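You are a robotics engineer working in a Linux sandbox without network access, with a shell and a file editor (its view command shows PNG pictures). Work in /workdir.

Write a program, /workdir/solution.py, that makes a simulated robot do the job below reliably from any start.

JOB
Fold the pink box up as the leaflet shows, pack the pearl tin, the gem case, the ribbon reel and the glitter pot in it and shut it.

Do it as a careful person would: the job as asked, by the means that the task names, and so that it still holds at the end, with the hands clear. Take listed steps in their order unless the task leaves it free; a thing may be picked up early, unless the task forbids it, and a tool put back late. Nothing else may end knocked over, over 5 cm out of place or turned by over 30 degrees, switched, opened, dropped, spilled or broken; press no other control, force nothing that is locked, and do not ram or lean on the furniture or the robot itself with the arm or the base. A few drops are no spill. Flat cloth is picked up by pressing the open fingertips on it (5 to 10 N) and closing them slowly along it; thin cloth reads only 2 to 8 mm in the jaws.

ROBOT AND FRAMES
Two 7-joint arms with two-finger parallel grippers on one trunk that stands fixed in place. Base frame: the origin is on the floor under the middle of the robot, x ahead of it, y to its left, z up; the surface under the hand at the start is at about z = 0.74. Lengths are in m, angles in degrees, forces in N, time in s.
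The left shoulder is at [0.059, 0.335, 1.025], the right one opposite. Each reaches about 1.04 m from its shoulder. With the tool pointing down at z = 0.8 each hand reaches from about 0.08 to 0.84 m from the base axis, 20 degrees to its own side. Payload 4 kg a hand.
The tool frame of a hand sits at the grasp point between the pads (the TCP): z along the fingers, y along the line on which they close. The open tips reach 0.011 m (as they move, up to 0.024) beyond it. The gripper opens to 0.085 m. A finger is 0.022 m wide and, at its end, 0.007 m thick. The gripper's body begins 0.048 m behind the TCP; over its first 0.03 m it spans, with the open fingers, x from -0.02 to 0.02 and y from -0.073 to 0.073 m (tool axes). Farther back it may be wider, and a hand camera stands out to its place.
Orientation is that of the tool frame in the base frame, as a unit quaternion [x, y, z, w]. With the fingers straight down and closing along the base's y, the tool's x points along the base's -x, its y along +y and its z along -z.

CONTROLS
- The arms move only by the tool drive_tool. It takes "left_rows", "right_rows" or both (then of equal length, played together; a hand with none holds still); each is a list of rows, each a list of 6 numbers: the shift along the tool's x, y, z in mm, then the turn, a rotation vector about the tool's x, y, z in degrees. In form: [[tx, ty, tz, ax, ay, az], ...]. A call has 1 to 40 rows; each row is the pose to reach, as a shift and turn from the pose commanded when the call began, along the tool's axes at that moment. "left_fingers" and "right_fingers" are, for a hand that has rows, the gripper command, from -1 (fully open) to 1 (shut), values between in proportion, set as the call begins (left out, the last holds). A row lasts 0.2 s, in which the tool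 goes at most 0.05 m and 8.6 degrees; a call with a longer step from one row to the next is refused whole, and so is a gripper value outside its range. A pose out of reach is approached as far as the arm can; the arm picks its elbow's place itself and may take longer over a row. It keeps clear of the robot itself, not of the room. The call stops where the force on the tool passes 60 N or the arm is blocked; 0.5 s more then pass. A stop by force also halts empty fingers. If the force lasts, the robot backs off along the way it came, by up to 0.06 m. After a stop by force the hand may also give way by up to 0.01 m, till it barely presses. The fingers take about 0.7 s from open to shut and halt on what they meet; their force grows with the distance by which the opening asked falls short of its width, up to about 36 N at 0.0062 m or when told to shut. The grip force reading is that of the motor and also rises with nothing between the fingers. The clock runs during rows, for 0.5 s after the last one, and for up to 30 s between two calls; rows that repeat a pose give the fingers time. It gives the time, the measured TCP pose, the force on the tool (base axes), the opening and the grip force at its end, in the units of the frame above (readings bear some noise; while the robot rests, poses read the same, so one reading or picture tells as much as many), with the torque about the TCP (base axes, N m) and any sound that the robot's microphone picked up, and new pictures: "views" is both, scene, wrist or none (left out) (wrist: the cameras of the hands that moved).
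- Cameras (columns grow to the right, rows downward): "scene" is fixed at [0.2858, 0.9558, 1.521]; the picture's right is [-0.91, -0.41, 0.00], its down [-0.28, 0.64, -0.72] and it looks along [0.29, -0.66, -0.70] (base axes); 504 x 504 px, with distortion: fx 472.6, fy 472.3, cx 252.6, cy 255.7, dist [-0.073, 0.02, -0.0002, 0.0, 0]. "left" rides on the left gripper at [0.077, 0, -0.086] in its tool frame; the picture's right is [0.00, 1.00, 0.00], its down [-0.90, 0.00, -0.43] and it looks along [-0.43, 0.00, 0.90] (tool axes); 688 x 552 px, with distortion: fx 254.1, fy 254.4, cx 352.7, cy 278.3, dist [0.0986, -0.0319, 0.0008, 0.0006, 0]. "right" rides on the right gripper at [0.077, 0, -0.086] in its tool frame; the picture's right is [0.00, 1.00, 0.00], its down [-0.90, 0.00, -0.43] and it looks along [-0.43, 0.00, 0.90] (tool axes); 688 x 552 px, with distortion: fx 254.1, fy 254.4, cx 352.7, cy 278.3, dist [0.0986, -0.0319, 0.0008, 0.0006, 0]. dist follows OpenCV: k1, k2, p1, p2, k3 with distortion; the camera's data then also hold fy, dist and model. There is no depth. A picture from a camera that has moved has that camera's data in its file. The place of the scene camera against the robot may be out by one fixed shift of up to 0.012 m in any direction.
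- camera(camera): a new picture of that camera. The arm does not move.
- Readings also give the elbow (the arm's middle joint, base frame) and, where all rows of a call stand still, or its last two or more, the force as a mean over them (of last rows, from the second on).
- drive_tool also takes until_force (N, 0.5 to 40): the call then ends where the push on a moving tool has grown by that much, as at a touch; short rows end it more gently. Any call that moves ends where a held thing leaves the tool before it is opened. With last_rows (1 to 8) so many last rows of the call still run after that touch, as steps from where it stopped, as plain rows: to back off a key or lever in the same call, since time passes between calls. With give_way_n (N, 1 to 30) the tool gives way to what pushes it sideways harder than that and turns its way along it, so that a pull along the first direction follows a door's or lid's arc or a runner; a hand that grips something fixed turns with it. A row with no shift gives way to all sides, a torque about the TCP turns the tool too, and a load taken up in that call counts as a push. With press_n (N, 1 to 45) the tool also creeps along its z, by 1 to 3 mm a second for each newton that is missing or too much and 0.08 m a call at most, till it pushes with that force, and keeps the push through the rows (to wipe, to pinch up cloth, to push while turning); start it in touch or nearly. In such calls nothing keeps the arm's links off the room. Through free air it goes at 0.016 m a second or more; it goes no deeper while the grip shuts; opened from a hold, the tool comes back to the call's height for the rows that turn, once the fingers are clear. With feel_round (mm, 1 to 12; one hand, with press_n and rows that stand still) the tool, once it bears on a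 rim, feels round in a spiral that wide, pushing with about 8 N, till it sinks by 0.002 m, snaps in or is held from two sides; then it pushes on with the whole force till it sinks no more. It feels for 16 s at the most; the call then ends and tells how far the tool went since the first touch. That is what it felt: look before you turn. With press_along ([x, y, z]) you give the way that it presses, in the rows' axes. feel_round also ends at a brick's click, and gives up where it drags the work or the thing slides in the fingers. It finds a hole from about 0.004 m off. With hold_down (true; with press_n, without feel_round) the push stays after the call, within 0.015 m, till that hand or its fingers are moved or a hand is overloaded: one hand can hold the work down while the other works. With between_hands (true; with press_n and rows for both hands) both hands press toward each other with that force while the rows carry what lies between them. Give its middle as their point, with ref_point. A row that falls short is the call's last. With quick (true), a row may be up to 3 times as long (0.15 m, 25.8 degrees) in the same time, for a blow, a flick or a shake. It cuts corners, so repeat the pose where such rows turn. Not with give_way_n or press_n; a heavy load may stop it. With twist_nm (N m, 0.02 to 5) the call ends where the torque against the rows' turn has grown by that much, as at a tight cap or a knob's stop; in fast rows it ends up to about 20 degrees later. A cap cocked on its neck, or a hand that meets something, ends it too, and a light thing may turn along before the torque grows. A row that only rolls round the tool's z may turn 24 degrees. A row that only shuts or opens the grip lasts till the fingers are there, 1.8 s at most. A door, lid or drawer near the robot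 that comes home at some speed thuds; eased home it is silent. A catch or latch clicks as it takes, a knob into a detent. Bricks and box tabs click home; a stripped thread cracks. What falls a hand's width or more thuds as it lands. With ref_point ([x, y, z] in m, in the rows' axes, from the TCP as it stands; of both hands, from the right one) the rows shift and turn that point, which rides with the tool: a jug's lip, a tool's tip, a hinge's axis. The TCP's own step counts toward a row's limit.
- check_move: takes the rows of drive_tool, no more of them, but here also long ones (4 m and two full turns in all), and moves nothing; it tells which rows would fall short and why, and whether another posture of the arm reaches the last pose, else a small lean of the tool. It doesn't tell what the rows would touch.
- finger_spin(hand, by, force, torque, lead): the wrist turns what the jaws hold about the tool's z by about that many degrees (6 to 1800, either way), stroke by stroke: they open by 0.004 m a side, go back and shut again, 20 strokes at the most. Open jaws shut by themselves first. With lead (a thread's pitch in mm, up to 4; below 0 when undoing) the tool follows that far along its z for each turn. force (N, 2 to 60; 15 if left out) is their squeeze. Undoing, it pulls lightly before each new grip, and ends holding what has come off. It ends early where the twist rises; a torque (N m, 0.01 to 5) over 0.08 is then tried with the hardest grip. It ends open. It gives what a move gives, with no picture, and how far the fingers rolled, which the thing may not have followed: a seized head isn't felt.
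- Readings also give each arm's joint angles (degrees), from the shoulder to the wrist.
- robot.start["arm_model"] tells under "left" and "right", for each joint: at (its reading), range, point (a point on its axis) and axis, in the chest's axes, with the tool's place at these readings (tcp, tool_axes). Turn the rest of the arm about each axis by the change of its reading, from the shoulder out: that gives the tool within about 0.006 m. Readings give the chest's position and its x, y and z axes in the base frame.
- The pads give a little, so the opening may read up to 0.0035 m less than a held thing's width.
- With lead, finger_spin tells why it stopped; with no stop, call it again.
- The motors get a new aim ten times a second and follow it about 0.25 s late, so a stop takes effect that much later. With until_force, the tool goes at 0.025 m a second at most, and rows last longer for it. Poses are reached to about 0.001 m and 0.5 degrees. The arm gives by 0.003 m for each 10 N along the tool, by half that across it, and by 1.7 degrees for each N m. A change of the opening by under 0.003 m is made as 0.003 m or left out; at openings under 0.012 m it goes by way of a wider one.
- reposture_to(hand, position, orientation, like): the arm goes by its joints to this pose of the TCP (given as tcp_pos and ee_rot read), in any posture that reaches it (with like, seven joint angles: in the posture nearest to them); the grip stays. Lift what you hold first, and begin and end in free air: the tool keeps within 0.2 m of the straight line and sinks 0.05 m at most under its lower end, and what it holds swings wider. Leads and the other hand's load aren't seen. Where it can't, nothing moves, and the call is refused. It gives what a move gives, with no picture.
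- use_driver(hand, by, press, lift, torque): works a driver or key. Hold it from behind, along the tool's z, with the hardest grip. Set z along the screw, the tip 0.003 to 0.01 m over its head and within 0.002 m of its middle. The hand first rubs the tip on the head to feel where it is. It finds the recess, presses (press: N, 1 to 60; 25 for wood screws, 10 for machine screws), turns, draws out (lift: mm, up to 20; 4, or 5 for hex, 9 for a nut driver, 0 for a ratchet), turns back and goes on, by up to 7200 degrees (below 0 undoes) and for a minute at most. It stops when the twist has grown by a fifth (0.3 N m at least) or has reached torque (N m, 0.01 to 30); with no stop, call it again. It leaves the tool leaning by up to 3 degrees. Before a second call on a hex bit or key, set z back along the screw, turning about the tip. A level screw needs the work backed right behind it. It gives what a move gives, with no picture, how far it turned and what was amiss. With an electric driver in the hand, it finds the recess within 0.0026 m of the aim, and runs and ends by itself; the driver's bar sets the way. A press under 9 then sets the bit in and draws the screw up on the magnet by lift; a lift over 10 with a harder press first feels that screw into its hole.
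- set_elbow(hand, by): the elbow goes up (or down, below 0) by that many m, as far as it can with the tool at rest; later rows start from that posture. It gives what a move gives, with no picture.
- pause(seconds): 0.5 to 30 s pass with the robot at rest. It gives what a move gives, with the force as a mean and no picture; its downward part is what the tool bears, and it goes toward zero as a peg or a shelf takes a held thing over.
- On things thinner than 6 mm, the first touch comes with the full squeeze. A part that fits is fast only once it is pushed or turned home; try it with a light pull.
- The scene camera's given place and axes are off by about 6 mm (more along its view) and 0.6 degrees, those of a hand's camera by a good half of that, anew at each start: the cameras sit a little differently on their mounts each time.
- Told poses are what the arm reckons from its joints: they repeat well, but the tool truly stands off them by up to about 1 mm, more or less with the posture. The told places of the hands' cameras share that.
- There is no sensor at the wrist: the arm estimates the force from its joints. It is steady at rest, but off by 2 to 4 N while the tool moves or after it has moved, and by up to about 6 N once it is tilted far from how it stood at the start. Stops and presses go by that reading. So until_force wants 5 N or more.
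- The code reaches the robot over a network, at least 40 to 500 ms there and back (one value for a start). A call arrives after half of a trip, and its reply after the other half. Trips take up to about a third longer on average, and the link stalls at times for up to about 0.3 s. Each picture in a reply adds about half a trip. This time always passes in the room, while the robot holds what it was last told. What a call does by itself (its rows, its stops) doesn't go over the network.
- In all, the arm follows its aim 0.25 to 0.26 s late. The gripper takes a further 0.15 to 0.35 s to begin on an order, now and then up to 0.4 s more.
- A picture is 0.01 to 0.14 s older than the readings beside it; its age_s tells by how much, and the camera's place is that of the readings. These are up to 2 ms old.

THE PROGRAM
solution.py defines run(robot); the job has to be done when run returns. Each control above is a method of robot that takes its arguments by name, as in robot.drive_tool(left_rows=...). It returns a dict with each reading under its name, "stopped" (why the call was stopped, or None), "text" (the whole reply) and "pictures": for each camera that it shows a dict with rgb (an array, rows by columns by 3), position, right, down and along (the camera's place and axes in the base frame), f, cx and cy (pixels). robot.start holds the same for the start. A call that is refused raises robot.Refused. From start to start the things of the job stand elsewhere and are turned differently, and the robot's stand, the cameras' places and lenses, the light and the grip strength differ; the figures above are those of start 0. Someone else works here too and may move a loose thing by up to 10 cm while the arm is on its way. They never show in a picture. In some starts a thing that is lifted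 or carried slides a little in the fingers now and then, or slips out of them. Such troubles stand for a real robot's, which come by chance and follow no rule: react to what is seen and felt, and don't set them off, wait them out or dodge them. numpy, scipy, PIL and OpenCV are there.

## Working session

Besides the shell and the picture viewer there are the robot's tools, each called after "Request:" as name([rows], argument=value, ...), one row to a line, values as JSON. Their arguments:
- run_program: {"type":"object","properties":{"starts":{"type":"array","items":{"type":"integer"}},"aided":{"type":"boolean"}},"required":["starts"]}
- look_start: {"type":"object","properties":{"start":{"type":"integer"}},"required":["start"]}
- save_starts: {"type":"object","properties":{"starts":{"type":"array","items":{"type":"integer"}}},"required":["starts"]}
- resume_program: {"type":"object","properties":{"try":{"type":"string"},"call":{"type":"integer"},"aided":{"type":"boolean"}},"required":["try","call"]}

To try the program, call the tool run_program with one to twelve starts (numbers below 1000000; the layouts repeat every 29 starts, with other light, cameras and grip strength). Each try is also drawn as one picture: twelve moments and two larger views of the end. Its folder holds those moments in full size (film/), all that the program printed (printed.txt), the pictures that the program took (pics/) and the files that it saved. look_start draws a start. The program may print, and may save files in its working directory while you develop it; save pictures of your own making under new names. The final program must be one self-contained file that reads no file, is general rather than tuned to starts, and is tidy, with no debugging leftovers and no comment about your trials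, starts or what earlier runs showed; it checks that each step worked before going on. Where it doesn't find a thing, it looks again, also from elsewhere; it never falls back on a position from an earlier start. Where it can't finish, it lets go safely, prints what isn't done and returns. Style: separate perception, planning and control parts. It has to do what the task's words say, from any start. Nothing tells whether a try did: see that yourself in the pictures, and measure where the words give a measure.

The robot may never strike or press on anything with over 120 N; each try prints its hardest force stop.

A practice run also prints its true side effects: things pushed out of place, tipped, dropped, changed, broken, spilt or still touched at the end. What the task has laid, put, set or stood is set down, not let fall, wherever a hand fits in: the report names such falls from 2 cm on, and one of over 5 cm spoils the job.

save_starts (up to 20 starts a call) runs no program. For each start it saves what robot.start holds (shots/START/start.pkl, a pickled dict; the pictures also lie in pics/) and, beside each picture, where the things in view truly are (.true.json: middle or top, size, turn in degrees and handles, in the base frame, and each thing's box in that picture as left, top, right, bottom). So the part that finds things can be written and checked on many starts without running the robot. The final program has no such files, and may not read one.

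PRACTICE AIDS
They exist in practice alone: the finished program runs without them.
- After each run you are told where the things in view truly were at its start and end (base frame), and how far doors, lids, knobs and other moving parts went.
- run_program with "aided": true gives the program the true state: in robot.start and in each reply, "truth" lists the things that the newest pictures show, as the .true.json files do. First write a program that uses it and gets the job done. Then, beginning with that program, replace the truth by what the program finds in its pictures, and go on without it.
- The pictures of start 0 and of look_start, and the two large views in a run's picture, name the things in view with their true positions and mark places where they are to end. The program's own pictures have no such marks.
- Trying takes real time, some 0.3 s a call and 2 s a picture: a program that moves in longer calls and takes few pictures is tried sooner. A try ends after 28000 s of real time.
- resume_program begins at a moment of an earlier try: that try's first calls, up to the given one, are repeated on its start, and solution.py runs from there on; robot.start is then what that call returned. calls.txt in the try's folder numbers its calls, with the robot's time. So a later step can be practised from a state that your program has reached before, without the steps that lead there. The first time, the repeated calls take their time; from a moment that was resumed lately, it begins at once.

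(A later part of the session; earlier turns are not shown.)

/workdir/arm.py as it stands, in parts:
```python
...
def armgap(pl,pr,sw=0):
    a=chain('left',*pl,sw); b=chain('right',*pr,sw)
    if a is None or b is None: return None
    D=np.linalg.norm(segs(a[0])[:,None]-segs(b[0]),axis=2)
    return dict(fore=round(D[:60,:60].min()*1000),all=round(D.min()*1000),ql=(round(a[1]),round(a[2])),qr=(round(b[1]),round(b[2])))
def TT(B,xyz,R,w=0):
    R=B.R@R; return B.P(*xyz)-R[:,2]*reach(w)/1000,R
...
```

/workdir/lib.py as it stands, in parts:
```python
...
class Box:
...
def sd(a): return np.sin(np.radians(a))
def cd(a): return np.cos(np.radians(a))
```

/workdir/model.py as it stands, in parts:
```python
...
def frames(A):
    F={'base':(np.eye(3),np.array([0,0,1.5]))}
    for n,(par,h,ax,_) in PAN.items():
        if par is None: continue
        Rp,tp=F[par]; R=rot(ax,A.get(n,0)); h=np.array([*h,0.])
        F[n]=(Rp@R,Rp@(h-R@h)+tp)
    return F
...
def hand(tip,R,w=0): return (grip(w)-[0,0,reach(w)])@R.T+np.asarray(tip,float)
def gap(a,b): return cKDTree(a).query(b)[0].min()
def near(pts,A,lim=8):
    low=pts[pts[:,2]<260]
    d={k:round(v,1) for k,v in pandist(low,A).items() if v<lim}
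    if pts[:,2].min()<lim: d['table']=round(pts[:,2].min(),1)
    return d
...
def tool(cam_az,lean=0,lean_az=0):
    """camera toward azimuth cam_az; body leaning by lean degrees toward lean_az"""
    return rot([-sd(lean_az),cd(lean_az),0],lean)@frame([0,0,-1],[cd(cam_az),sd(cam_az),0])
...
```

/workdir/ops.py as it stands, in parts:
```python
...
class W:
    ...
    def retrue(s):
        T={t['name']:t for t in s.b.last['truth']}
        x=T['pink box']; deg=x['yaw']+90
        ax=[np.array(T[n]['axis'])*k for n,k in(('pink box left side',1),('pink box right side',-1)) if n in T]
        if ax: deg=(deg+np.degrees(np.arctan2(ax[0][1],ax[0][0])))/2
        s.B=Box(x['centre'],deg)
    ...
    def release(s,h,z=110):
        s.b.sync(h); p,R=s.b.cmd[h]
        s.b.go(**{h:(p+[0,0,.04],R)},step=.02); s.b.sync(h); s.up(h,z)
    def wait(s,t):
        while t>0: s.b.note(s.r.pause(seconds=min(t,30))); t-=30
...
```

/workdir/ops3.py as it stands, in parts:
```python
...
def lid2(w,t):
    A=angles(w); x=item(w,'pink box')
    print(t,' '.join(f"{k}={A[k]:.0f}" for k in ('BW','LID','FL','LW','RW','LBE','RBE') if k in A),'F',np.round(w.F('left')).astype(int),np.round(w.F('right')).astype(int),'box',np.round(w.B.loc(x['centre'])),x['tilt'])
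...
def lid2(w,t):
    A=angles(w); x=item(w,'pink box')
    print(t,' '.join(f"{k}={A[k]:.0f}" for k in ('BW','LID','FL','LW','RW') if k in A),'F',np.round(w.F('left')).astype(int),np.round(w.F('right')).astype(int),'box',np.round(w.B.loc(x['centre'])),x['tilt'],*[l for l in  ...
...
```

```bash
cd /workdir && cat ops3.py; head -40 runs/051_start9/printed.txt; cat cam.py
```

```text
from ops2 import *
from model import frames,slide
def lid(w,t,P='right'):
    A=angles(w); L=w.b.last
    print(t,' '.join(f"{k}={A[k]:.0f}" for k in ('BW','LID','FL','LW','RW','LBE','RBE') if k in A),'F',np.round(w.F(P)).astype(int),'tip',np.round(w.tip(P)).astype(int),*[l for l in L['text'].split(chr(10)) if 'hear' in l])
def tophold(w,n=25):
    R=tool(180,15,150)
    w.go('left',[((-20,100,130),tool(90)),((-77,45,110),R)])
    w.hold('left',(-77,45),R,n=n,z=52)
def lidgrip(w,wa=104,top=55):
    P='right'; Q0=rot([-1,0,0],wa-90); R0=Q0@tool(0,20,0); h=np.array([71.5,0,1.5]); g=np.array([195,-82,1.5])+Q0[:,2]*16
    def at(a,pull=0):
        Q=rot([0,-1,0],a); return h+Q@(g-h+[pull,0,0]),Q@R0
    w.go(P,[(g-R0[:,2]*90,R0),(g,R0)],w=30,step=.03)
    w.go(P,[(g,R0)]*4,w=0); lid(w,'grip'); print(w.b.last['right_grip_width'])
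    w.go(P,[at(a,2) for a in range(5,top+1,5)],step=.015); lid(w,'lift')
    w.go(P,[at(a) for a in (45,35,27)],step=.015)
    c,R=at(27); w.go(P,[(c,R)]*3+[(c-R[:,2]*70,R)],w=30,step=.03); lid(w,'free')
def behind(bw,ld,R,r=105,y=-83,into=16):
    A=dict(BW=bw,LID=ld); Rp,tp=frames(A)['LID']
    return slide(A,'LID',Rp@np.array([71.5+r,y,0])+tp+R[:,2]*into,-Rp[:,2],R),R
def under(w,a0):
    R=tool(0,52,270); p,_=behind(a0,0,R)
    w.go('right',[((p[0],-150,150),tool(0,20,270)),(p-R[:,2]*60,R),(p,R)],w=0,step=.03); lid(w,'under')
    return R
def backwall(w):
    R=under(w,15)
    for A in((25,35,45,55),(65,75,85,90)):
        w.go('right',[behind(a,6,R) for a in A],step=.02); lid(w,A[-1])
    w.go('right',[behind(90,12,R)],step=.02); lid(w,'up')
    p,_=behind(35,0,R)
    w.go('right',[behind(a,0,R) for a in (80,65,50,35)]+[(p-R[:,2]*60,R)],step=.02); lid(w,'free')
def shut(w):
    R=under(w,32); P='right'
    w.go(P,[behind(a,6,R) for a in(45,55,65,75,85,90)]+[behind(90,15,R)],step=.02); lid(w,'up')
    for ld,ln,r,y in((25,45,115,-75),(35,35,125,-60),(42,28,130,-50),(50,20,135,-40),(58,15,140,-35),(66,10,145,-30),(74,5,150,-30),(82,0,150,-30),(90,0,150,-30)):
        R=tool(0,ln,270); w.go(P,[behind(90,ld,R,r,y,8)],step=.008); lid(w,ld)
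        if np.linalg.norm(w.F(P))>20: break
    p,R=behind(90,ld,R,r,y,8)
    w.go(P,[(p-[0,0,4],R)]); lid(w,'press')
    w.b.cam('scene')
    w.go(P,[(p+[0,0,30],R),(p+[0,0,150],R)],step=.01); lid(w,'free'); w.release('left',200); lid(w,'free')
def lid(w,t,P='left'):
    A=angles(w); L=w.b.last
    print(t,' '.join(f"{k}={A[k]:.0f}" for k in ('BW','LID','FL','LW','RW','LBE','RBE') if k in A),'F',np.round(w.F(P)).astype(int),'tip',np.round(w.tip(P)).astype(int),*[l for l in L['text'].split(chr(10)) if 'hear' in l])
def tophold(w,n=25):
    R=tool(180,20,235)
    w.go('right',[((-20,-80,130),tool(-90)),((-50,-80,130),tool(-135)),((-77,-55,110),R)])
    w.hold('right',(-77,-55),R,n=n,z=52)
def tophold(w,n=25):
    R=tool(180,20,235)
    w.go('right',[((-20,-80,130),tool(-90)),((-50,-80,130),tool(0)),((-70,-70,130),tool(90)),((-77,-55,110),R)])
    w.hold('right',(-77,-55),R,n=n,z=52)
def lidgrip(w,wa=104,top=72):
    P='left'; Q0=rot([1,0,0],wa-90); R0=Q0@tool(0,22,0); h=np.array([71.5,0,1.5]); g=np.array([195,82,1.5])+Q0[:,2]*16
    def at(a,pull=0):
        Q=rot([0,-1,0],a); return h+Q@(g-h+[pull,0,0]),Q@R0
    w.go(P,[(g-R0[:,2]*90,R0),(g,R0)],w=30,step=.03)
    w.go(P,[(g,R0)]*4,w=0); lid(w,'grip'); print(w.b.last['left_grip_width'])
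    w.go(P,[at(a,2) for a in range(6,top+1,6)],step=.015); lid(w,'lift')
    w.wait(5)
    w.go(P,[at(a) for a in (60,50,42)],step=.015); lid(w,'back')
    c,R=at(42); w.go(P,[(c,R)]*3+[(c-R[:,2]*70,R)],w=30,step=.03); lid(w,'free'); w.b.cam('scene'); lid(w,'free')
def backwall(w):
    P='left'; R=tool(0); L=181.2
    pt=lambda u,z:((71.5+u+11,0,z),R)
    w.go(P,[pt(L-20,200),pt(L+4,160),pt(L+4,60)],w=0,step=.03)
    arc=lambda a,d,m=1.5:pt(L*cd(a)-d,-m+L*sd(a))
    w.go(P,[arc(a,2,22) for a in range(25,56,5)],step=.015); lid(w,'55')
    w.go(P,[arc(a,3,24) for a in range(60,86,5)]+[arc(90,6,26)],step=.015); w.b.cam('scene'); lid(w,'up')
def shut(w):
    P='left'; R=tool(0); r=104
    on=lambda a,d=0:((71.5+r*cd(90+a)+1.5*cd(a)+11-1,20,49.5+r*sd(90+a)+1.5*sd(a)-d),R)
    for a in(20,38,45,55,65,75,84,90):
        w.go(P,[on(b) for b in np.linspace(a-(18 if a<45 else 7),a,4)[1:]],step=.012); lid(w,a)
        if np.linalg.norm(w.F(P))>20: break
    w.go(P,[on(a,4)]); lid(w,'press')
    w.b.cam('scene'); lid(w,'press')
    w.go(P,[on(a,-30),on(a,-150)],step=.01); lid(w,'free'); w.release('right',200); lid(w,'free')
def foldflat4(w,P,hinge,az,L,top=100,r=27):
    o=np.array([cd(az),sd(az),0]); h=np.array([*hinge,0.]); R=tool(az)
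    pt=lambda u,z:(h+o*(u+11)+[0,0,z],R)
    w.go(P,[pt(L+8,15),pt(L+6,-2)],step=.03)
    def arc(a):
        d=np.interp(a,[0,20,65],[9,8,3])
        return pt(L*cd(a)-d,-1.5+(L-np.interp(a,[0,20,65],[4,4,3]))*sd(a))
    w.go(P,[pt(L-9,-2)],step=.005); print('edge',round((w.tip(P)-h)@o-11-L,1),np.round(w.F(P)))
    w.go(P,[pt(L-9,z) for z in np.arange(-1,9,1.5)]+[pt(L+5,7),pt(L+5,-2)])
    w.go(P,[pt(L-2,-2),pt(L-9,-2)]+[arc(a) for a in (2,4,7,10,13,16,20,25,30,35,40)],step=.005); w.st('lift')
    over=lambda a:pt(r*cd(a)-2*sd(a),1.5+r*sd(a)+.5*cd(a))
    w.go(P,[arc(a) for a in range(45,66,5)]+[pt(3,r+4),over(top)],step=.01); w.st('over')
    w.go(P,[pt(12,r+4),pt(32,r+4),pt(32,110)],step=.03); w.st('free')
def wing(w,s,top=97):
    P='left' if s>0 else 'right'; H=OTHER[P]
    w.go(P,[((200,s*145,110),tool(s*90))])
    w.hold(H,(200,-s*25),tool(-s*90,15,-s*90))
    foldflat4(w,P,(200,s*82),s*90,40,top)
    w.release(H)
def flap(w,top=97):
    w.go('left',[((250,60,120),tool(45)),((311,0,110),tool(0))])
    w.hold('right',(145,0),tool(-90,20,215))
    foldflat4(w,'left',(252.7,0),0,39.3,top)
    w.release('right')
def lidgrip(w,top=72):
    P='left'; Q0=rot([1,0,0],-8); R0=Q0@tool(0,22,0); h=np.array([71.5,0,1.5]); g=np.array([195,82,1.5])+Q0[:,2]*16
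    def at(a,pull=0):
        Q=rot([0,-1,0],a); return h+Q@(g-h+[pull,0,0]),Q@R0
    o=R0@[0,1,0]; o*=np.sign(o[1])
    w.go(P,[(g-R0[:,2]*90+o*6,R0),(g+o*6,R0)],w=60,step=.03)
    w.go(P,[(g,R0)]*5,w=0); lid(w,'grip'); print(w.b.last['left_grip_width'])
    w.go(P,[at(a,2) for a in range(6,top+1,6)],step=.015); lid(w,'lift')
    w.go(P,[at(a) for a in (60,50,40)],step=.015)
    c,R=at(40); w.go(P,[(c,R)]*4+[(c-R[:,2]*70,R)],w=30,step=.03); lid(w,"free")
def backoff(w):
    P='left'; R=tool(0); L=181.2
    pt=lambda u,z:((71.5+u+11,0,z),R)
    w.go(P,[pt(40,150),pt(100,130),pt(160,110),pt(170,200)],step=.03); lid(w,'off')
def item(w,name):
    return [t for t in w.b.last['truth'] if t['name']==name][0]
def pack(w,T):
    P='right'
    for name,xy,az,wd in(('gem case',(34,-42),180,40),('pearl tin',(-22,33),135,50),('ribbon reel',(35,33),225,50),('glitter pot',(-24,-33),225,42)):
        t=T[name]; c=w.B.loc(t['centre']); a=az
        if name=='gem case':
            a=t['yaw']-w.B.deg; a=(a-90)%180+90
        R=tool(a); op=wd+16
        w.go(P,[((c[0],c[1],90),R),((c[0],c[1],11),R)],w=op)
        w.w[P]=wd; w.b.go(right=[w.b.cmd[P]]*3,rf=1); print(name,w.b.last['right_grip_width'])
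        R2=tool(az if name!='gem case' else 90)
        w.go(P,[((c[0],c[1],90),R),((*xy,90),R2)]); print(w.F(P))
        w.go(P,[((*xy,16),R2)]); w.go(P,[((*xy,9.5),R2)],step=.004)
        w.go(P,[((*xy,9.5),R2)]*3+[((*xy,100),R2)],w=wd+8)
def lidraise(w):
    P='left'; Q0=rot([1,0,0],9); h=np.array([71.5,0,1.5]); g=np.array([195,82,1.5])+Q0[:,2]*16
    def at(a,lean,pull=0):
        Q=rot([0,-1,0],a); return h+Q@(g-h+[pull,0,0]),Q@Q0@tool(0,lean,0)
    c,R=at(0,22); o=np.array([0,1.,0])
    w.go(P,[(c-R[:,2]*90,R),(c,R)],w=30,step=.03)
    w.go(P,[(c,R)]*5,w=0); lid(w,'grip'); print(w.b.last['left_grip_width'])
    w.go(P,[at(a,22,1) for a in list(range(6,61,6))+[50,40,30,24]],step=.015); lid(w,'lift')
    w.go(P,[at(24,22)]*3+[at(24,52)],w=14); lid(w,'loose')
    w.go(P,[at(24,52)]*4,w=0); lid(w,'grip'); print(w.b.last['left_grip_width'])
    w.go(P,[at(a,52,1) for a in list(range(30,91,6))+[92]],step=.015); lid(w,'up'); w.b.cam('scene'); lid(w,'up')
    w.wait(15)
    w.go(P,[at(a,52) for a in (80,70,60,52)],step=.015)
    c,R=at(52,52); w.go(P,[(c,R)]*4+[(c-R[:,2]*70,R)],w=30,step=.03); lid(w,"free")
def pack(w,T):
    P='right'
    for name,xy,wd in(('gem case',(27,-37),40),('pearl tin',(29,32),50),('ribbon reel',(-29,32),50),('glitter pot',(-31,-37),42)):
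        t=T[name]; c=w.B.loc(t['centre']); a=180
        if name=='gem case':
            a=t['yaw']-w.B.deg; a=(a-90)%180+90
        R=tool(a); op=wd+16
        w.go(P,[((c[0],c[1],90),R),((c[0],c[1],11.5),R)],w=op)
        w.w[P]=wd; w.b.go(right=[w.b.cmd[P]]*3,rf=1)
        R2=tool(180)
        w.go(P,[((c[0],c[1],90),R),((*xy,90),R2)])
        w.go(P,[((*xy,16),R2)]); w.go(P,[((*xy,10),R2)],step=.004); print(name,w.F(P))
        w.go(P,[((*xy,10),R2)]*3+[((*xy,100),R2)],w=wd+6)
def lidpt(bw,ld,r=105): return np.array([71.5+48*cd(bw)+r*cd(bw+ld),0,1.5+48*sd(bw)+r*sd(bw+ld)])
def both(w,seq,**kw):
    paths={}
    for h,s in(('left',1),('right',-1)):
        paths[h]=[]
        for c,y,lean,toe in seq:
            R=rot([0,1,0],lean)@tool(s*90,toe,s*90)
            paths[h].append(w.T(h,c+[0,s*y,0]+R[:,2]*22+R[:,0]*11,R))
    w.b.go(**paths,**kw)
def lid2(w,t):
    A=angles(w); x=item(w,'pink box')
    print(t,' '.join(f"{k}={A[k]:.0f}" for k in ('BW','LID','FL','LW','RW','LBE','RBE') if k in A),'F',np.round(w.F('left')).astype(int),np.round(w.F('right')).astype(int),'box',np.round(w.B.loc(x['centre'])),x['tilt'])
def tuck(w,a0=42):
    c=lidpt(a0,0); y=73
    w.go('right',[((0,-150,150),tool(90)),((80,-150,170),tool(0)),((150,-150,170),tool(-90))],w=0)
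    w.go('left',[((150,150,200),tool(90))],w=0)
    both(w,[(c+[0,0,60],135,8,0),(c,130,8,0),(c,90,8,0)],step=.02); both(w,[(c,y,8,0)],step=.005); lid2(w,'squeezed')
    for bw,ld,lean,toe,dn in((54,0,4,0,0),(66,0,-3,0,0),(76,12,-8,0,2),(84,22,-14,0,4),(92,30,-15,2,4),(92,36,-15,6,4),(92,44,-15,6,3),(92,52,-15,6,2),(92,60,-15,6,2)):
        both(w,[(lidpt(bw,ld)-[0,0,dn],y,lean,toe)],step=.008,turn=4); lid2(w,(bw,ld))
        if max(abs(w.F(h)[2]) for h in OTHER)>20: break
    w.b.cam('scene'); lid2(w,'held')
    c=lidpt(bw,ld)
    both(w,[(c,100,lean,toe)],step=.005); both(w,[(c+[0,0,120],120,0,0)]); lid2(w,'free'); w.wait(5); w.b.cam('scene'); lid2(w,'free')
def wing(w,s,top=175,dwell=9):
    P='left' if s>0 else 'right'; H=OTHER[P]
    w.go(P,[((200,s*145,110),tool(s*90))])
    w.hold(H,(200,-s*25),tool(-s*90,15,-s*90))
    foldflat3(w,P,(200,s*82),s*90,40,top,dwell=dwell)
    w.release(H)
def onflap(bw,ld,fl,R,r,y=-20,extra=(0,0,0)):
    Rp,tp=frames(dict(BW=bw,LID=ld,FL=fl))['FL']
    Q=Rp@np.array([252.7+r,y,-1.5])+tp
    C=np.array([R@[a,b,0] for a in(-11,11) for b in(-5.3,5.3)])
    c=C[np.argmax(C@Rp[:,2])]*[1,0,1]
    return Q-c+extra,R
def lid2(w,t):
    A=angles(w); x=item(w,'pink box')
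    print(t,' '.join(f"{k}={A[k]:.0f}" for k in ('BW','LID','FL','LW','RW') if k in A),'F',np.round(w.F('left')).astype(int),np.round(w.F('right')).astype(int),'box',np.round(w.B.loc(x['centre'])),x['tilt'],*[l for l in w.b.last['text'].split(chr(10)) if 'hear' in l])
def shut1(w):
    P='right'
    w.go('left',[((-55,120,130),tool(90,20,90))],w=0)
    w.hold('left',(-55,90),tool(90,20,90),z=52,n=20)
    R=tool(180,20,270)
    p,_=onflap(30,0,50,R,28,-40)
    w.go(P,[((60,-130,200),tool(180)),(p+[0,0,90],R),(p,R)],w=0); lid2(w,'behind')
    for seq in(((38,0,50),(46,0,50),(54,2,52),(62,4,53)),((70,5,54),(78,6,55),(85,7,56),(91,8,57)),((92,16,57),(92,25,57))):
        w.go(P,[onflap(*a,R,29,-40) for a in seq],step=.015); lid2(w,seq[-1])
    for ld,lean,az,r,y in((36,15,260,30,-35),(48,10,235,20,-30),(60,12,205,24,-20)):
        w.go(P,[onflap(91,ld,57,tool(180,lean,az),r,y)],step=.01); lid2(w,ld)
def shut2(w):
    P='right'; H='left'; R=tool(180,17,205); RB=tool(0,18,55)
    w.release(H,130); lid2(w,'rel')
    w.go(H,[((40,130,150),tool(45)),((100,0,130),RB),((96,-20,32),RB),((85,-20,32),RB)],step=.03); lid2(w,'stop')
    for ld,fl,ex in((60,70,2),(60,85,4),(61,98,6),(62,108,7),(68,108,7),(73,108,7),(76,108,7)):
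        w.b.go(right=w.T(P,*onflap(90,ld,fl,R,24,extra=(ex*.6,0,0))),left=w.T(H,(85-ex*.6,-20,32),RB),step=.005); lid2(w,(ld,fl)); print(np.round(w.tip(P)))
    w.b.go(right=[w.b.cmd[P]]*4,press_n=12,press_along=list(w.b.cmd[P][1].T@[0,0,-1]),hold_down=True); lid2(w,'pinned'); print(np.round(w.tip(P)))
    RB=tool(0,12,45)
    w.go(H,[((92,-20,32),RB),((92,10,90),RB),((20,30,90),RB),((20,30,59),RB)],step=.02); lid2(w,'lid')
    w.b.sync(P); p,Rr=w.b.cmd[P]
    w.b.go(right=(p+w.B.V(-.012,0,.04),Rr),step=.02); w.b.sync(P); w.go(P,[((-100,-60,130),R)]); lid2(w,'away')
    w.go(H,[((-10,30,52),RB),((-10,30,48),RB)],step=.005); lid2(w,'press'); w.wait(10)
    w.go(H,[((-10,30,70),RB),((-10,30,150),RB)],step=.01); lid2(w,'free'); w.wait(30); w.b.cam('scene'); lid2(w,'free'); w.b.cam('right')
def foldflat5(w,P,hinge,az,L,top,r=27,dwell=0):
    o=np.array([cd(az),sd(az),0]); h=np.array([*hinge,0.]); R=tool(az)
    pt=lambda u,z:(h+o*(u+11)+[0,0,z],R)
    def arc(a):
        d=np.interp(a,[0,20,65],[9,8,3])
        return pt(L*cd(a)-d,-1.5+(L-np.interp(a,[0,20,65],[4,4,3]))*sd(a))
    for k in range(3):
        w.go(P,[pt(L+12,15),pt(L+10,-2)],step=.03)
        w.go(P,[pt(L-9,-2)],step=.005); e=(w.tip(P)-h)@o-11-L; print('edge',round(e,1),np.round(w.F(P))); h=h+o*e
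        w.go(P,[arc(a) for a in (0,2,4,6,8,10,13,16,20,25,30,35,40)],step=.005); w.st('lift')
        if w.F(P)@o>4: break
        w.go(P,[pt(L+14,35)])
    over=lambda a:pt(r*cd(a)-2*sd(a),1.5+r*sd(a)+.5*cd(a))
    A=list(range(100,top,10))+[top]
    w.go(P,[arc(a) for a in range(45,66,5)]+[pt(3,r+4)]+[over(a) for a in A],step=.01); w.st('over')
    w.wait(dwell)
    w.go(P,[over(a) for a in A[::-1][1:]]+[pt(12,r+4),pt(18,110)],step=.03); w.st('free')
def wing(w,s,top=175,dwell=2):
    P='left' if s>0 else 'right'; H=OTHER[P]
    w.go(P,[((200,s*145,110),tool(s*90))])
    w.hold(H,(200,-s*25),tool(-s*90,15,-s*90))
    foldflat5(w,P,(200,s*82),s*90,40,top,dwell=dwell)
    w.release(H)
def onflap(bw,ld,fl,R,r=24,y=-20,extra=(0,0,0)):
    A=dict(BW=bw,LID=ld,FL=fl); Rp,tp=frames(A)['FL']
    C=np.array([R@[a,b,0] for a in(-11,11) for b in(-5.3,5.3)]); k=np.argmax(C@Rp[:,2]); c=C[k]*[1,0,1]
    Q=Rp@np.array([252.7+r+(5.3 if (R[0,1]*(-1,1)[k%2])<0 else -5.3),y,-1.5])+tp
    return slide(A,'FL',Q-c,-Rp[:,2],R,far=15)+extra,R
def TL(f,s): return rot([0,-1,0],f)@tool(-90,s,270)
def shut1(w):
    P='right'
    w.go('left',[((-55,120,130),tool(90,20,90))],w=0)
    w.hold('left',(-55,90),tool(90,20,90),z=52,n=20)
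    R=TL(0,20)
    p,_=onflap(30,0,50,R,y=-40)
    w.go(P,[((0,-130,200),tool(90)),((60,-130,220),tool(0)),((150,-130,230),tool(-90)),(p+[0,0,100],R),(p,R)],w=0); lid2(w,'behind')
    for seq in(((38,0,50),(46,0,50),(54,2,51),(62,3,52)),((70,4,54),(78,5,56),(85,7,58),(91,8,59)),((91,16,62),(91,25,64))):
        w.go(P,[onflap(*a,R,y=-40) for a in seq],step=.015); lid2(w,seq[-1])
    for ld,f,s,y in((36,0,16,-35),(48,5,12,-30),(60,12,10,-20)):
        w.go(P,[onflap(91,ld,62,TL(f,s),y=y)],step=.01); lid2(w,ld)
def shut2(w):
    P='right'; H='left'; RB=tool(0,18,55)
    w.release(H,130); lid2(w,'rel')
    w.go(H,[((40,130,150),tool(45)),((100,0,130),RB),((96,-20,32),RB),((85,-20,32),RB)],step=.03); lid2(w,'stop')
    for ld,fl,ex,f in((60,72,2,16),(60,85,4,22),(61,98,6,27),(62,108,7,30),(68,108,7,32),(73,108,7,32),(76,108,7,32)):
        R=TL(f,8)
        w.b.go(right=w.T(P,*onflap(90,ld,fl,R,extra=(ex*.6,0,0))),left=w.T(H,(85-ex*.6,-20,32),RB),step=.005); lid2(w,(ld,fl)); print(np.round(w.tip(P)))
    w.b.go(right=[w.b.cmd[P]]*4,press_n=12,press_along=list(w.b.cmd[P][1].T@[0,0,-1]),hold_down=True); lid2(w,'pinned'); print(np.round(w.tip(P)))
    RB=tool(0,12,45)
    w.go(H,[((92,-20,32),RB),((92,10,90),RB),((20,30,90),RB),((20,30,59),RB)],step=.02); lid2(w,'lid')
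    w.b.sync(P); p,Rr=w.b.cmd[P]
    w.b.go(right=(p+w.B.V(-.02,0,.04),Rr),step=.02); w.b.sync(P); w.go(P,[((-100,-60,130),R)]); lid2(w,'away')
    w.go(H,[((-10,30,52),RB),((-10,30,48),RB)],step=.005); lid2(w,'press'); w.wait(10)
    w.go(H,[((-10,30,70),RB),((-10,30,150),RB)],step=.01); lid2(w,'free'); w.wait(30); w.b.cam('scene'); lid2(w,'free'); w.b.cam('right')
[-29.502   32.7261  98.3805] [149.2839 179.8653 199.5118]
SHORT ['right hand out of reach, approached as far as the arm can: row 1 (row 1: the arm would meet the other arm; short by 0.012 m and 0.0 degrees)']
behind BW=40 LID=0 FL=50 LW=98 RW=103 F [-4  1 21] [0 0 0] box [0. 0. 2.] 0
(62, 3, 52) BW=62 LID=3 FL=52 LW=98 RW=103 F [-3  1 20] [-1 -1 -1] box [ 1. -1.  2.] 0
(91, 8, 59) BW=90 LID=8 FL=60 LW=98 RW=103 F [-3  1 20] [ 2 -1 -1] box [ 1. -1.  1.] 0
(91, 25, 64) BW=91 LID=23 FL=67 LW=98 RW=103 F [-3  1 20] [-1 -1  1] box [ 1. -1.  1.] 0
36 LID=32 FL=71 LW=98 RW=103 F [-3  1 20] [ 1 -1  0] box [ 1. -1.  1.] 0
48 LID=42 FL=75 LW=98 RW=103 F [-3  1 20] [ 1 -1  2] box [ 1. -1.  1.] 0
60 BW=41 LW=98 RW=103 F [-2  1 20] [ 1 -1 -1] box [ 1. -1.  2.] 0
rel BW=41 LW=98 RW=103 F [0 1 0] [ 1 -1 -1] box [ 1. -1.  1.] 0
stop BW=19 LID=29 FL=70 LW=98 RW=103 F [0 0 4] [ 0 -1 -1] box [-30.  -7.   1.] 0
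(60, 72) BW=19 LID=29 FL=70 LW=98 RW=103 F [0 1 3] [ 0 -1  0] box [-32.  -9.   1.] 0
[-63. -19. 105.]
(60, 85) BW=19 LID=28 FL=70 LW=98 RW=103 F [0 1 4] [ 0 -2 -1] box [-32.  -9.   1.] 0
[-59. -19. 102.]
(61, 98) BW=19 LID=28 FL=70 LW=98 RW=103 F [1 1 4] [-1 -1 -1] box [-34.  -9.   1.] 0
[-55. -20.  96.]
(62, 108) BW=19 LID=28 FL=70 LW=98 RW=103 F [0 1 4] [-2 -1 -2] box [-35. -10.   1.] 0
[-53. -19.  94.]
SHORT ["right hand out of reach, approached as far as the arm can: row 1 (row 1: the arm would meet the robot's body; short by 0.004 m and 0.0 degrees)"]
(68, 108) BW=19 LID=28 FL=70 LW=98 RW=103 F [-1  0  4] [ 0 -1  0] box [-35. -10.   1.] 0
[-53. -20.  93.]
SHORT ["right hand out of reach, approached as far as the arm can: row 1 (row 1: the arm would meet the robot's body; short by 0.004 m and 0.0 degrees)"]
(73, 108) BW=19 LID=28 FL=70 LW=98 RW=103 F [-1  0  4] [ 0 -1  0] box [-35. -10.   1.] 0
[-53. -19.  93.]
SHORT ["right hand out of reach, approached as far as the arm can: row 1 (row 1: the arm would meet the robot's body; short by 0.005 m and 0.0 degrees)"]
(76, 108) BW=19 LID=28 FL=70 LW=98 RW=103 F [-1  0  3] [ 0 -1  0] box [-35. -10.   1.] 0
[-53. -20.  93.]
SHORT ["right hand out of reach, approached as far as the arm can: row 1 (row 1: the arm would meet the robot's body; short by 0.0 m and 0.0 degrees)"]
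pinned BW=19 LID=28 FL=70 LW=98 RW=103 F [0 0 4] [ 0 -1  0] box [-35. -10.   1.] 0
[-53. -20.  93.]
STOPPED stopped in row 4 (right hand): the arm was blocked (arm near the robot's body); the commanded pose is now the measured one
lid BW=26 LID=22 LW=98 RW=103 F [-1  1  1] [ 0 -1  1] box [-26.  -4.   1.] 0
STOPPED stopped in row 1 (right hand): the arm was blocked (arm near the robot's body); the commanded pose is now the measured one
SHORT ["right hand out of reach, approached as far as the arm can: row 1 (row 1: the arm would meet the robot's body; short by 0.027 m and 1.0 degrees)"]
away BW=26 LID=22 LW=98 RW=103 F [-1  1  1] [ 0 -2 -2] box [-26.  -4.   1.] 0
press BW=33 LID=20 FL=60 LW=89 RW=103 F [0 0 3] [ 0 -2 -2] box [-109.   -2.    1.] 0
free BW=34 LID=18 FL=50 LW=89 RW=103 F [-1  1  0] [ 0 -2 -2] box [-109.   -2.    1.] 0
free BW=34 LID=18 FL=50 LW=89 RW=103 F [-1  1  0] [ 0 -2 -2] box [-109.   -2.    1.] 0
import numpy as np, cv2, json, pickle
from PIL import Image
def load(path):
    p=json.load(open(path.replace('.png','.json')))
    p={k:(np.array(v) if isinstance(v,list) else v) for k,v in p.items()}
    p['rgb']=np.array(Image.open(path).convert('RGB'))
    return p
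def K(p): return np.array([[p['f'],0,p['cx']],[0,p.get('fy',p['f']),p['cy']],[0,0,1.]])
def Rm(p): return np.array([p['right'],p['down'],p['along']],float)
def proj(p,X):
    X=np.asarray(X,float); sh=X.shape[:-1]
    c=(X.reshape(-1,3)-p['position'])@Rm(p).T
    x=c[:,0]/c[:,2]; y=c[:,1]/c[:,2]
    k1,k2,p1,p2,k3=p['dist']; r=x*x+y*y; g=1+k1*r+k2*r*r+k3*r**3
    xd=x*g+2*p1*x*y+p2*(r+2*x*x); yd=y*g+p1*(r+2*y*y)+2*p2*x*y
    u=np.stack([p['f']*xd+p['cx'],p['fy']*yd+p['cy']],-1)
    u[(c[:,2]<=0)|(r>3.2)]=-1000
    return u.reshape(sh+(2,))
def ray(p,uv):
    uv=np.asarray(uv,float).reshape(-1,1,2)
    n=cv2.undistortPoints(uv,K(p),np.asarray(p['dist'],float)).reshape(-1,2)
    return np.c_[n,np.ones(len(n))]@Rm(p)
def onz(p,uv,z):
    d=ray(p,uv); t=(z-p['position'][2])/d[:,2]
    return p['position']+d*t[:,None]
def plane(p,o,ex,ey,xr,yr,res):
    xs=np.arange(xr[0],xr[1],res); ys=np.arange(yr[0],yr[1],res)
    X=np.asarray(o)+xs[None,:,None]*np.asarray(ex)+ys[:,None,None]*np.asarray(ey)
    u=proj(p,X).astype(np.float32)
    return cv2.remap(p['rgb'],u[...,0],u[...,1],cv2.INTER_CUBIC)
```

```bash
cd /workdir && cat > tmp/a3.py <<'E'
import sys; sys.path.insert(0,'/workdir')
from model import *
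from arm import *
B=Box((.405,.146),-8)
base=dict(LS=90,RS=90,LFE=90,RFE=90,LBE=90,RBE=90,FW=90,WT=90,IW=90,LW=100,RW=100)
def onlid(bw,ld,r,R,y=20):
    A=dict(BW=bw,LID=ld); Rp,tp=frames(A)['LID']
    C=np.array([R@[a,b,0] for a in(-11,11) for b in(-5.3,5.3)]); c=C[np.argmin(C[:,0]*cd(ld)+C[:,2]*sd(ld))]*[1,0,1]
    return Rp@np.array([119.5+r,y,-1.5])+tp-c,R
for hold in (((-60,-88,49),tool(180,32,270)),((-62,-90,49),tool(215,28,255)),((-60,-90,49),tool(225,25,260))):
  print('hold',hold[0])
  for ld,r,ln in((0,107,0),(20,95,3),(35,75,8),(50,55,13),(60,44,16),(68,38,18)):
    A=dict(base,BW=90,LID=ld,FL=50); p,R=onlid(90,ld,r,tool(0,ln,30))
    L=hand(p,R); H=hand(*hold)
    print(ld,np.round(p),near(L,A,6),near(H,A,6),round(gap(L,H)),armgap(TT(B,p,R),TT(B,*hold)))
for ld,fl in((68,50),(68,80),(68,110),(76,103)):
    A=dict(base,BW=90,LID=ld,FL=fl); p,R=onlid(90,ld,38,tool(0,18,30)); L=hand(p,R)
    Rp,tp=frames(A)['FL']; Rr=tool(180,6,225)
    q=Rp@np.array([252.7+27,-15,-1.5])+tp-Rr@[-11,0,0]
    H=hand(q,Rr); print(ld,fl,np.round(q),near(H,A,6),round(gap(L,H)),armgap(TT(B,p,R),TT(B,q,Rr)))
E
python tmp/a3.py
```

```text
hold (-60, -88, 49)
0 [ 84.  20. 156.] {'LID': 0.0, 'FL': 0.9} {'RS': -0.5, 'RFE': 1.4, 'FW': -0.1, 'WT': 0.4, 'IW': 1.7} 138 {'fore': 325, 'all': 276, 'ql': (93, 58), 'qr': (127, 21)}
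20 [ 51.  20. 139.] {'LID': -0.0} {'RS': -0.5, 'RFE': 1.4, 'FW': -0.1, 'WT': 0.4, 'IW': 1.7} 110 {'fore': 315, 'all': 259, 'ql': (99, 56), 'qr': (127, 21)}
35 [ 41.  20. 111.] {'LID': 0.0} {'RS': -0.5, 'RFE': 1.4, 'FW': -0.1, 'WT': 0.4, 'IW': 1.7} 100 {'fore': 317, 'all': 254, 'ql': (99, 56), 'qr': (127, 21)}
50 [41. 20. 84.] {'LID': -0.0} {'RS': -0.5, 'RFE': 1.4, 'FW': -0.1, 'WT': 0.4, 'IW': 1.7} 101 {'fore': 328, 'all': 258, 'ql': (96, 58), 'qr': (127, 21)}
60 [45. 20. 71.] {'LID': 0.0} {'RS': -0.5, 'RFE': 1.4, 'FW': -0.1, 'WT': 0.4, 'IW': 1.7, 'LID': 4.1} 108 {'fore': 338, 'all': 264, 'ql': (93, 60), 'qr': (127, 21)}
68 [48. 20. 63.] {'LID': -0.0} {'RS': -0.5, 'RFE': 1.4, 'FW': -0.1, 'WT': 0.4, 'IW': 1.7} 113 {'fore': 346, 'all': 269, 'ql': (91, 61), 'qr': (127, 21)}
hold (-62, -90, 49)
0 [ 84.  20. 156.] {'LID': 0.0, 'FL': 0.9} {'RS': -0.3, 'RFE': 1.7, 'FW': 1.5, 'WT': 1.7, 'IW': 2.1} 143 {'fore': 325, 'all': 278, 'ql': (93, 58), 'qr': (128, 11)}
20 [ 51.  20. 139.] {'LID': -0.0} {'RS': -0.3, 'RFE': 1.7, 'FW': 1.5, 'WT': 1.7, 'IW': 2.1} 117 {'fore': 312, 'all': 259, 'ql': (99, 56), 'qr': (128, 11)}
35 [ 41.  20. 111.] {'LID': 0.0} {'RS': -0.3, 'RFE': 1.7, 'FW': 1.5, 'WT': 1.7, 'IW': 2.1} 110 {'fore': 316, 'all': 255, 'ql': (99, 56), 'qr': (128, 11)}
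50 [41. 20. 84.] {'LID': -0.0} {'RS': -0.3, 'RFE': 1.7, 'FW': 1.5, 'WT': 1.7, 'IW': 2.1} 117 {'fore': 329, 'all': 260, 'ql': (96, 58), 'qr': (128, 11)}
60 [45. 20. 71.] {'LID': 0.0} {'RS': -0.3, 'RFE': 1.7, 'FW': 1.5, 'WT': 1.7, 'IW': 2.1} 126 {'fore': 341, 'all': 268, 'ql': (93, 60), 'qr': (128, 11)}
68 [48. 20. 63.] {'LID': -0.0} {'RS': -0.3, 'RFE': 1.7, 'FW': 1.5, 'WT': 1.7, 'IW': 2.1} 133 {'fore': 350, 'all': 273, 'ql': (91, 61), 'qr': (128, 11)}
hold (-60, -90, 49)
0 [ 84.  20. 156.] {'LID': 0.0, 'FL': 0.9} {'RS': -0.2, 'RFE': 2.4, 'FW': 3.6, 'WT': 2.6, 'IW': 2.2} 133 {'fore': 306, 'all': 266, 'ql': (93, 58), 'qr': (124, 9)}
20 [ 51.  20. 139.] {'LID': -0.0} {'RS': -0.2, 'RFE': 2.4, 'FW': 3.6, 'WT': 2.6, 'IW': 2.2} 109 {'fore': 294, 'all': 248, 'ql': (99, 56), 'qr': (124, 9)}
35 [ 41.  20. 111.] {'LID': 0.0} {'RS': -0.2, 'RFE': 2.4, 'FW': 3.6, 'WT': 2.6, 'IW': 2.2} 102 {'fore': 298, 'all': 243, 'ql': (99, 56), 'qr': (124, 9)}
50 [41. 20. 84.] {'LID': -0.0} {'RS': -0.2, 'RFE': 2.4, 'FW': 3.6, 'WT': 2.6, 'IW': 2.2} 108 {'fore': 311, 'all': 249, 'ql': (96, 58), 'qr': (124, 9)}
60 [45. 20. 71.] {'LID': 0.0} {'RS': -0.2, 'RFE': 2.4, 'FW': 3.6, 'WT': 2.6, 'IW': 2.2} 116 {'fore': 323, 'all': 256, 'ql': (93, 60), 'qr': (124, 9)}
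68 [48. 20. 63.] {'LID': -0.0} {'RS': -0.2, 'RFE': 2.4, 'FW': 3.6, 'WT': 2.6, 'IW': 2.2} 122 {'fore': 332, 'all': 262, 'ql': (91, 61), 'qr': (124, 9)}
68 50 [-88. -15.  87.] {'FL': -0.4} 83 {'fore': 184, 'all': 184, 'ql': (91, 61), 'qr': (89, 47)}
68 80 [-79. -15.  76.] {'FL': -0.2} 73 {'fore': 193, 'all': 193, 'ql': (91, 61), 'qr': (89, 45)}
68 110 [-65. -15.  72.] {'LID': 3.8, 'FL': -0.0} 60 {'fore': 190, 'all': 184, 'ql': (91, 61), 'qr': (88, 45)}
76 103 [-71. -15.  54.] {'FW': 3.8, 'WT': 2.4, 'IW': 4.3, 'LID': 3.5, 'FL': -0.0} 47 {'fore': 194, 'all': 168, 'ql': (96, 59), 'qr': (90, 43)}
```

```bash
cd /workdir && cat > ops4.py <<'E'
from ops3 import *
def onlid(bw,ld,r,R,y=20,dn=0):
    A=dict(BW=bw,LID=ld); Rp,tp=frames(A)['LID']
    C=np.array([R@[a,b,0] for a in(-11,11) for b in(-5.3,5.3)]); c=C[np.argmin(C[:,0]*cd(ld)+C[:,2]*sd(ld))]*[1,0,1]
    return Rp@np.array([119.5+r,y,-1.5+dn])+tp-c,R
def shutA(w):
    P='left'; H='right'; RH=tool(215,28,255)
    w.go(H,[((-62,-110,120),RH)],w=0); w.hold(H,(-62,-90),RH,z=51,n=20)
    R=tool(0); L=181.2
    arc=lambda a,d,m:((82.5+L*cd(a)-d,20,L*sd(a)-m),R)
    w.go(P,[((170,150,210),R),((255,40,200),R),((250,20,90),R)],w=0); lid2(w,'behind')
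    w.go(P,[arc(a,2,24) for a in range(35,86,10)]+[onlid(90,0,107,R)],step=.02); lid2(w,'up')
    for seq in(((10,102,1),(20,95,3)),((28,85,5),(35,75,8)),((43,64,11),(50,55,13)),((55,49,15),(60,44,16))):
        w.go(P,[onlid(90,ld,r,tool(0,ln,30),dn=1) for ld,r,ln in seq],step=.012); lid2(w,seq[-1])
    w.release(H,150); lid2(w,'rel')
def flappt(ld,fl,R,r=27,y=-15,dn=0):
    Rp,tp=frames(dict(BW=90,LID=ld,FL=fl))['FL']
    return Rp@np.array([252.7+r,y,-1.5+dn])+tp-R@[-11,0,0],R
def shutB(w):
    P='left'; H='right'; RL=tool(0,18,30); R=tool(180,6,225)
    w.go(P,[onlid(90,66,38,RL,dn=1)],step=.01); lid2(w,66)
    p,_=flappt(66,45,R)
    w.go(H,[((-100,-40,150),R),(p+[0,0,15],R),(p,R)]); lid2(w,'at')
    for ld,fl,dn,r in((66,65,1,27),(66,80,2,27),(66,95,3,27),(66,110,4,27),(70,108,4,26),(74,104,4,26),(77,101,4,24)):
        w.b.go(right=w.T(H,*flappt(ld,fl,R,r,dn=dn)),left=w.T(P,*onlid(90,ld,38,RL,dn=2)),step=.006); lid2(w,(ld,fl))
    w.b.cam('scene')
    p,_=flappt(77,101,R,24)
    w.go(H,[(p+[-10,0,2],R),(p+[-25,0,40],R)],step=.008); lid2(w,'off')
    for ld in(83,89):
        w.go(P,[onlid(90,ld,38,RL,dn=3)],step=.004); lid2(w,ld)
    w.go(H,[((-55,-15,90),R),((-52,-15,62),R)]); w.go(H,[((-52,-15,48),R)],step=.004); lid2(w,'press')
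    w.go(P,[((55,20,80),RL),((90,60,160),RL)],step=.02); lid2(w,'left off')
    w.go(H,[((-52,-15,70),R),((-80,-40,160),R)],step=.015); lid2(w,'free'); w.wait(30); w.b.cam('scene'); lid2(w,'free');w.wait(30); w.b.cam('scene'); lid2(w,'free')
    print([(t['name'],t['now']) for t in w.b.last['truth'] if 'now' in t])
E
cat > solution.py <<'E'
import sys; sys.path.insert(0,'/workdir')
from ops4 import *
def run(robot):
    w=W(robot); w.retrue()
    w.up('right'); shutA(w); shutB(w)
E
```

```text
(no output)
```

Request:
resume_program(try="050_start9", call=202, aided=true)

```text
start 9: the program ran to its end; ended at 615 s after 33 calls; force stops 0; side effects: kit box is still touched; picture: runs/052_start9/film.png
truly, at the start (base frame, m): pink box middle [0.382, 0.194, 0.741], turned -94.0 degrees; pearl tin middle [0.371, -0.152, 0.754], turned 153.0 degrees; pink box inside top [0.383, 0.194, 0.743], turned -94.0 degrees; gem case middle [0.296, -0.114, 0.754], turned 153.0 degrees; ribbon reel middle [0.409, -0.078, 0.754], turned 153.0 degrees; glitter pot middle [0.335, -0.039, 0.754], turned 153.0 degrees; pink box back wall middle [0.477, 0.187, 0.741], turned to -0.0 degrees (shut 90.0, open 0.0); pink box left back ear middle [0.484, 0.298, 0.741], turned to 0.0 degrees (shut 90.0, open 0.0); pink box lid middle [0.567, 0.181, 0.741], turned to 0.0 degrees (shut 90.0, open 0.0); pink box left lid wing middle [0.577, 0.281, 0.741], turned to 0.0 degrees (shut 90.0, open 0.0); pink box left side middle [0.389, 0.304, 0.741], turned to 0.0 degrees (shut 90.0, open 0.0); pink box right back ear middle [0.469, 0.077, 0.741], turned to 0.0 degrees (shut 90.0, open 0.0); pink box right lid wing middle [0.564, 0.081, 0.741], turned to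 0.0 degrees (shut 90.0, open 0.0); pink box lid flap middle [0.653, 0.175, 0.741], turned to 0.0 degrees (shut 90.0, open 0.0); pink box right side middle [0.374, 0.083, 0.741], turned to 0.0 degrees (shut 90.0, open 0.0); supplies tray middle [0.353, -0.096, 0.745], turned 153.0 degrees
truly, at the end (base frame, m): pink box middle [0.239, 0.185, 0.741], turned -100.0 degrees; pearl tin middle [0.277, 0.213, 0.753], turned 151.0 degrees; pink box inside top [0.241, 0.185, 0.743], turned -100.0 degrees; gem case middle [0.263, 0.145, 0.753], turned 170.0 degrees; ribbon reel middle [0.219, 0.223, 0.753], turned 151.0 degrees; glitter pot middle [0.335, -0.039, 0.754], turned 153.0 degrees; pink box lid flap middle [0.445, 0.15, 0.882], turned to 41.6 degrees (shut 90.0, open 0.0); pink box right lid wing middle [0.372, 0.083, 0.833], turned to 102.8 degrees (shut 90.0, open 0.0); pink box left lid wing middle [0.398, 0.239, 0.833], turned to 98.2 degrees (shut 90.0, open 0.0); pink box lid middle [0.394, 0.159, 0.818], turned to 0.3 degrees (shut 90.0, open 0.0); pink box right back ear middle [0.293, 0.116, 0.765], turned to 97.3 degrees (shut 90.0, open 0.0); pink box back wall middle [0.328, 0.17, 0.758], turned to 41.7 degrees (shut 90.0, open 0.0); pink box right side middle [0.225, 0.1, 0.766], turned to 91.0 degrees (shut 90.0, open 0.0); pink box left back ear middle [0.314, 0.232, 0.765], turned to 95.2 degrees (shut 90.0, open 0.0); pink box wall top middle [0.172, 0.196, 0.79], turned to 86.6 degrees (shut 90.0, open 0.0); pink box right front ear middle [0.162, 0.14, 0.765], turned to 89.6 degrees (shut 90.0, open 0.0)
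truly, parts that move: pink box back wall turns from 90 (shut) to 0 (open) degrees: -0 at the start, -0 to 79.8 on the way, 41.7 at the end; pink box left back ear turns from 90 (shut) to 0 (open) degrees: 0 at the start, 0 to 95.7 on the way, 95.2 at the end; pink box lid turns from 90 (shut) to 0 (open) degrees: 0 at the start, 0 to 8.5 on the way, 0.3 at the end; pink box left lid wing turns from 90 (shut) to 0 (open) degrees: 0 at the start, 0 to 99.2 on the way, 98.2 at the end; pink box left side turns from 90 (shut) to 0 (open) degrees: 0 at the start, 0 to 91.2 on the way, 91.1 at the end; pink box right back ear turns from 90 (shut) to 0 (open) degrees: 0 at the start, 0 to 97.8 on the way, 97.3 at the end; pink box right lid wing turns from 90 (shut) to 0 (open) degrees: 0 at the start, 0 to 102.9 on the way, 102.8 at the end; pink box lid flap turns from 90 (shut) to 0 (open) degrees: 0 at the start, 0 to 50 on the way, 41.6 at the end
0.5] w=0.0 q=[ 26  73 -92  91  84  90  55]
(66, 95) BW=45 LID=1 FL=50 LW=98 RW=103 F [-2  1  2] [1 0 0] box [-152.   19.    1.] 0
t=535.9 right p=[0.3427 0.1425 0.8627] err=[ 1.7  4.4 23.1] aerr=5.5 F=[-0.5, -0.6, -2.1] w=0.0 q=[ 25  74 -92  90  85  91  56]
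(66, 110) BW=45 LID=1 FL=50 LW=98 RW=103 F [-2  1  2] [ 0 -1 -2] box [-152.   19.    1.] 0
t=537.1 right p=[0.3403 0.1432 0.8554] err=[ 1.8  4.7 23.4] aerr=5.5 F=[0.2, 0.5, -1.0] w=0.0 q=[ 25  74 -91  91  85  90  56]
(70, 108) BW=44 LID=1 FL=49 LW=98 RW=103 F [-1  1  2] [ 0  1 -1] box [-155.   19.    1.] 0
t=538.3 right p=[0.3387 0.144  0.8456] err=[ 3.1  5.1 22.4] aerr=5.4 F=[0.0, -1.9, 1.3] w=0.0 q=[ 25  75 -90  91  86  89  55]
(74, 104) BW=43 LID=0 FL=48 LW=98 RW=103 F [0 1 2] [ 0 -2  1] box [-159.   18.    1.] 0
t=539.8 right p=[0.3376 0.1444 0.8407] err=[ 3.6  5.3 22.3] aerr=5.4 F=[-1.1, -1.5, -0.3] w=0.0 q=[ 26  75 -90  92  86  89  55]
(77, 101) BW=47 LID=1 FL=42 LW=98 RW=103 F [0 1 1] [-1 -2  0] box [-168.   16.    1.] 0
t=542.6 right p=[0.3055 0.147  0.8792] err=[ 0.2  3.8 20.6] aerr=5.5 F=[-0.2, -0.5, 0.2] w=0.0 q=[ 28  72 -93  92  83  92  52]
off BW=47 LID=1 FL=42 LW=98 RW=103 F [0 1 1] [ 0 -1  0] box [-168.   16.    1.] 0
83 BW=47 LID=1 FL=42 LW=98 RW=103 F [0 2 2] [ 0 -1  0] box [-169.   16.    1.] 0
89 BW=46 LID=1 FL=42 LW=98 RW=103 F [-1  1  2] [ 0 -1  0] box [-169.   16.    1.] 0
t=546.2 right p=[0.3524 0.1419 0.8497] err=[ 3.   5.  23.9] aerr=5.3 F=[-0.6, 0.0, -0.5] w=0.0 q=[ 24  75 -91  90  86  90  57]
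t=547.8 right p=[0.3537 0.1418 0.8359] err=[ 4.3  4.9 24.1] aerr=5.4 F=[-1.0, -0.7, -1.1] w=0.0 q=[ 24  76 -90  91  87  89  57]
press BW=46 LID=1 FL=42 LW=98 RW=103 F [-1  1  2] [-1 -1 -1] box [-170.   15.    1.] 0
left off BW=42 LID=0 FL=42 LW=98 RW=103 F [-1  0  0] [-1 -1 -1] box [-170.   15.    1.] 0
t=552.8 right p=[0.3126 0.1173 0.9444] err=[-5.6  1.2 20.6] aerr=5.5 F=[0.2, -2.1, -1.9] w=0.0 q=[ 24  66 -98  91  77  96  54]
free BW=42 LID=0 FL=42 LW=98 RW=103 F [-1 -1  1] [ 0 -2 -2] box [-170.   15.    1.] 0
free BW=42 LID=0 FL=42 LW=98 RW=103 F [-1 -1  1] [ 0 -2 -2] box [-170.   15.    1.] 0
free BW=42 LID=0 FL=42 LW=98 RW=103 F [-1 -1  1] [ 0 -2 -2] box [-170.   15.    1.] 0
[('pink box lid flap', 41.6), ('pink box right lid wing', 102.8), ('pink box left lid wing', 98.2), ('pink box lid', 0.3), ('pink box right back ear', 97.3), ('pink box back wall', 41.7), ('pink box right side', 91.0), ('pink box left back ear', 95.2), ('pink box wall top', 86.6), ('pink box inner wall', 92.5)]
```

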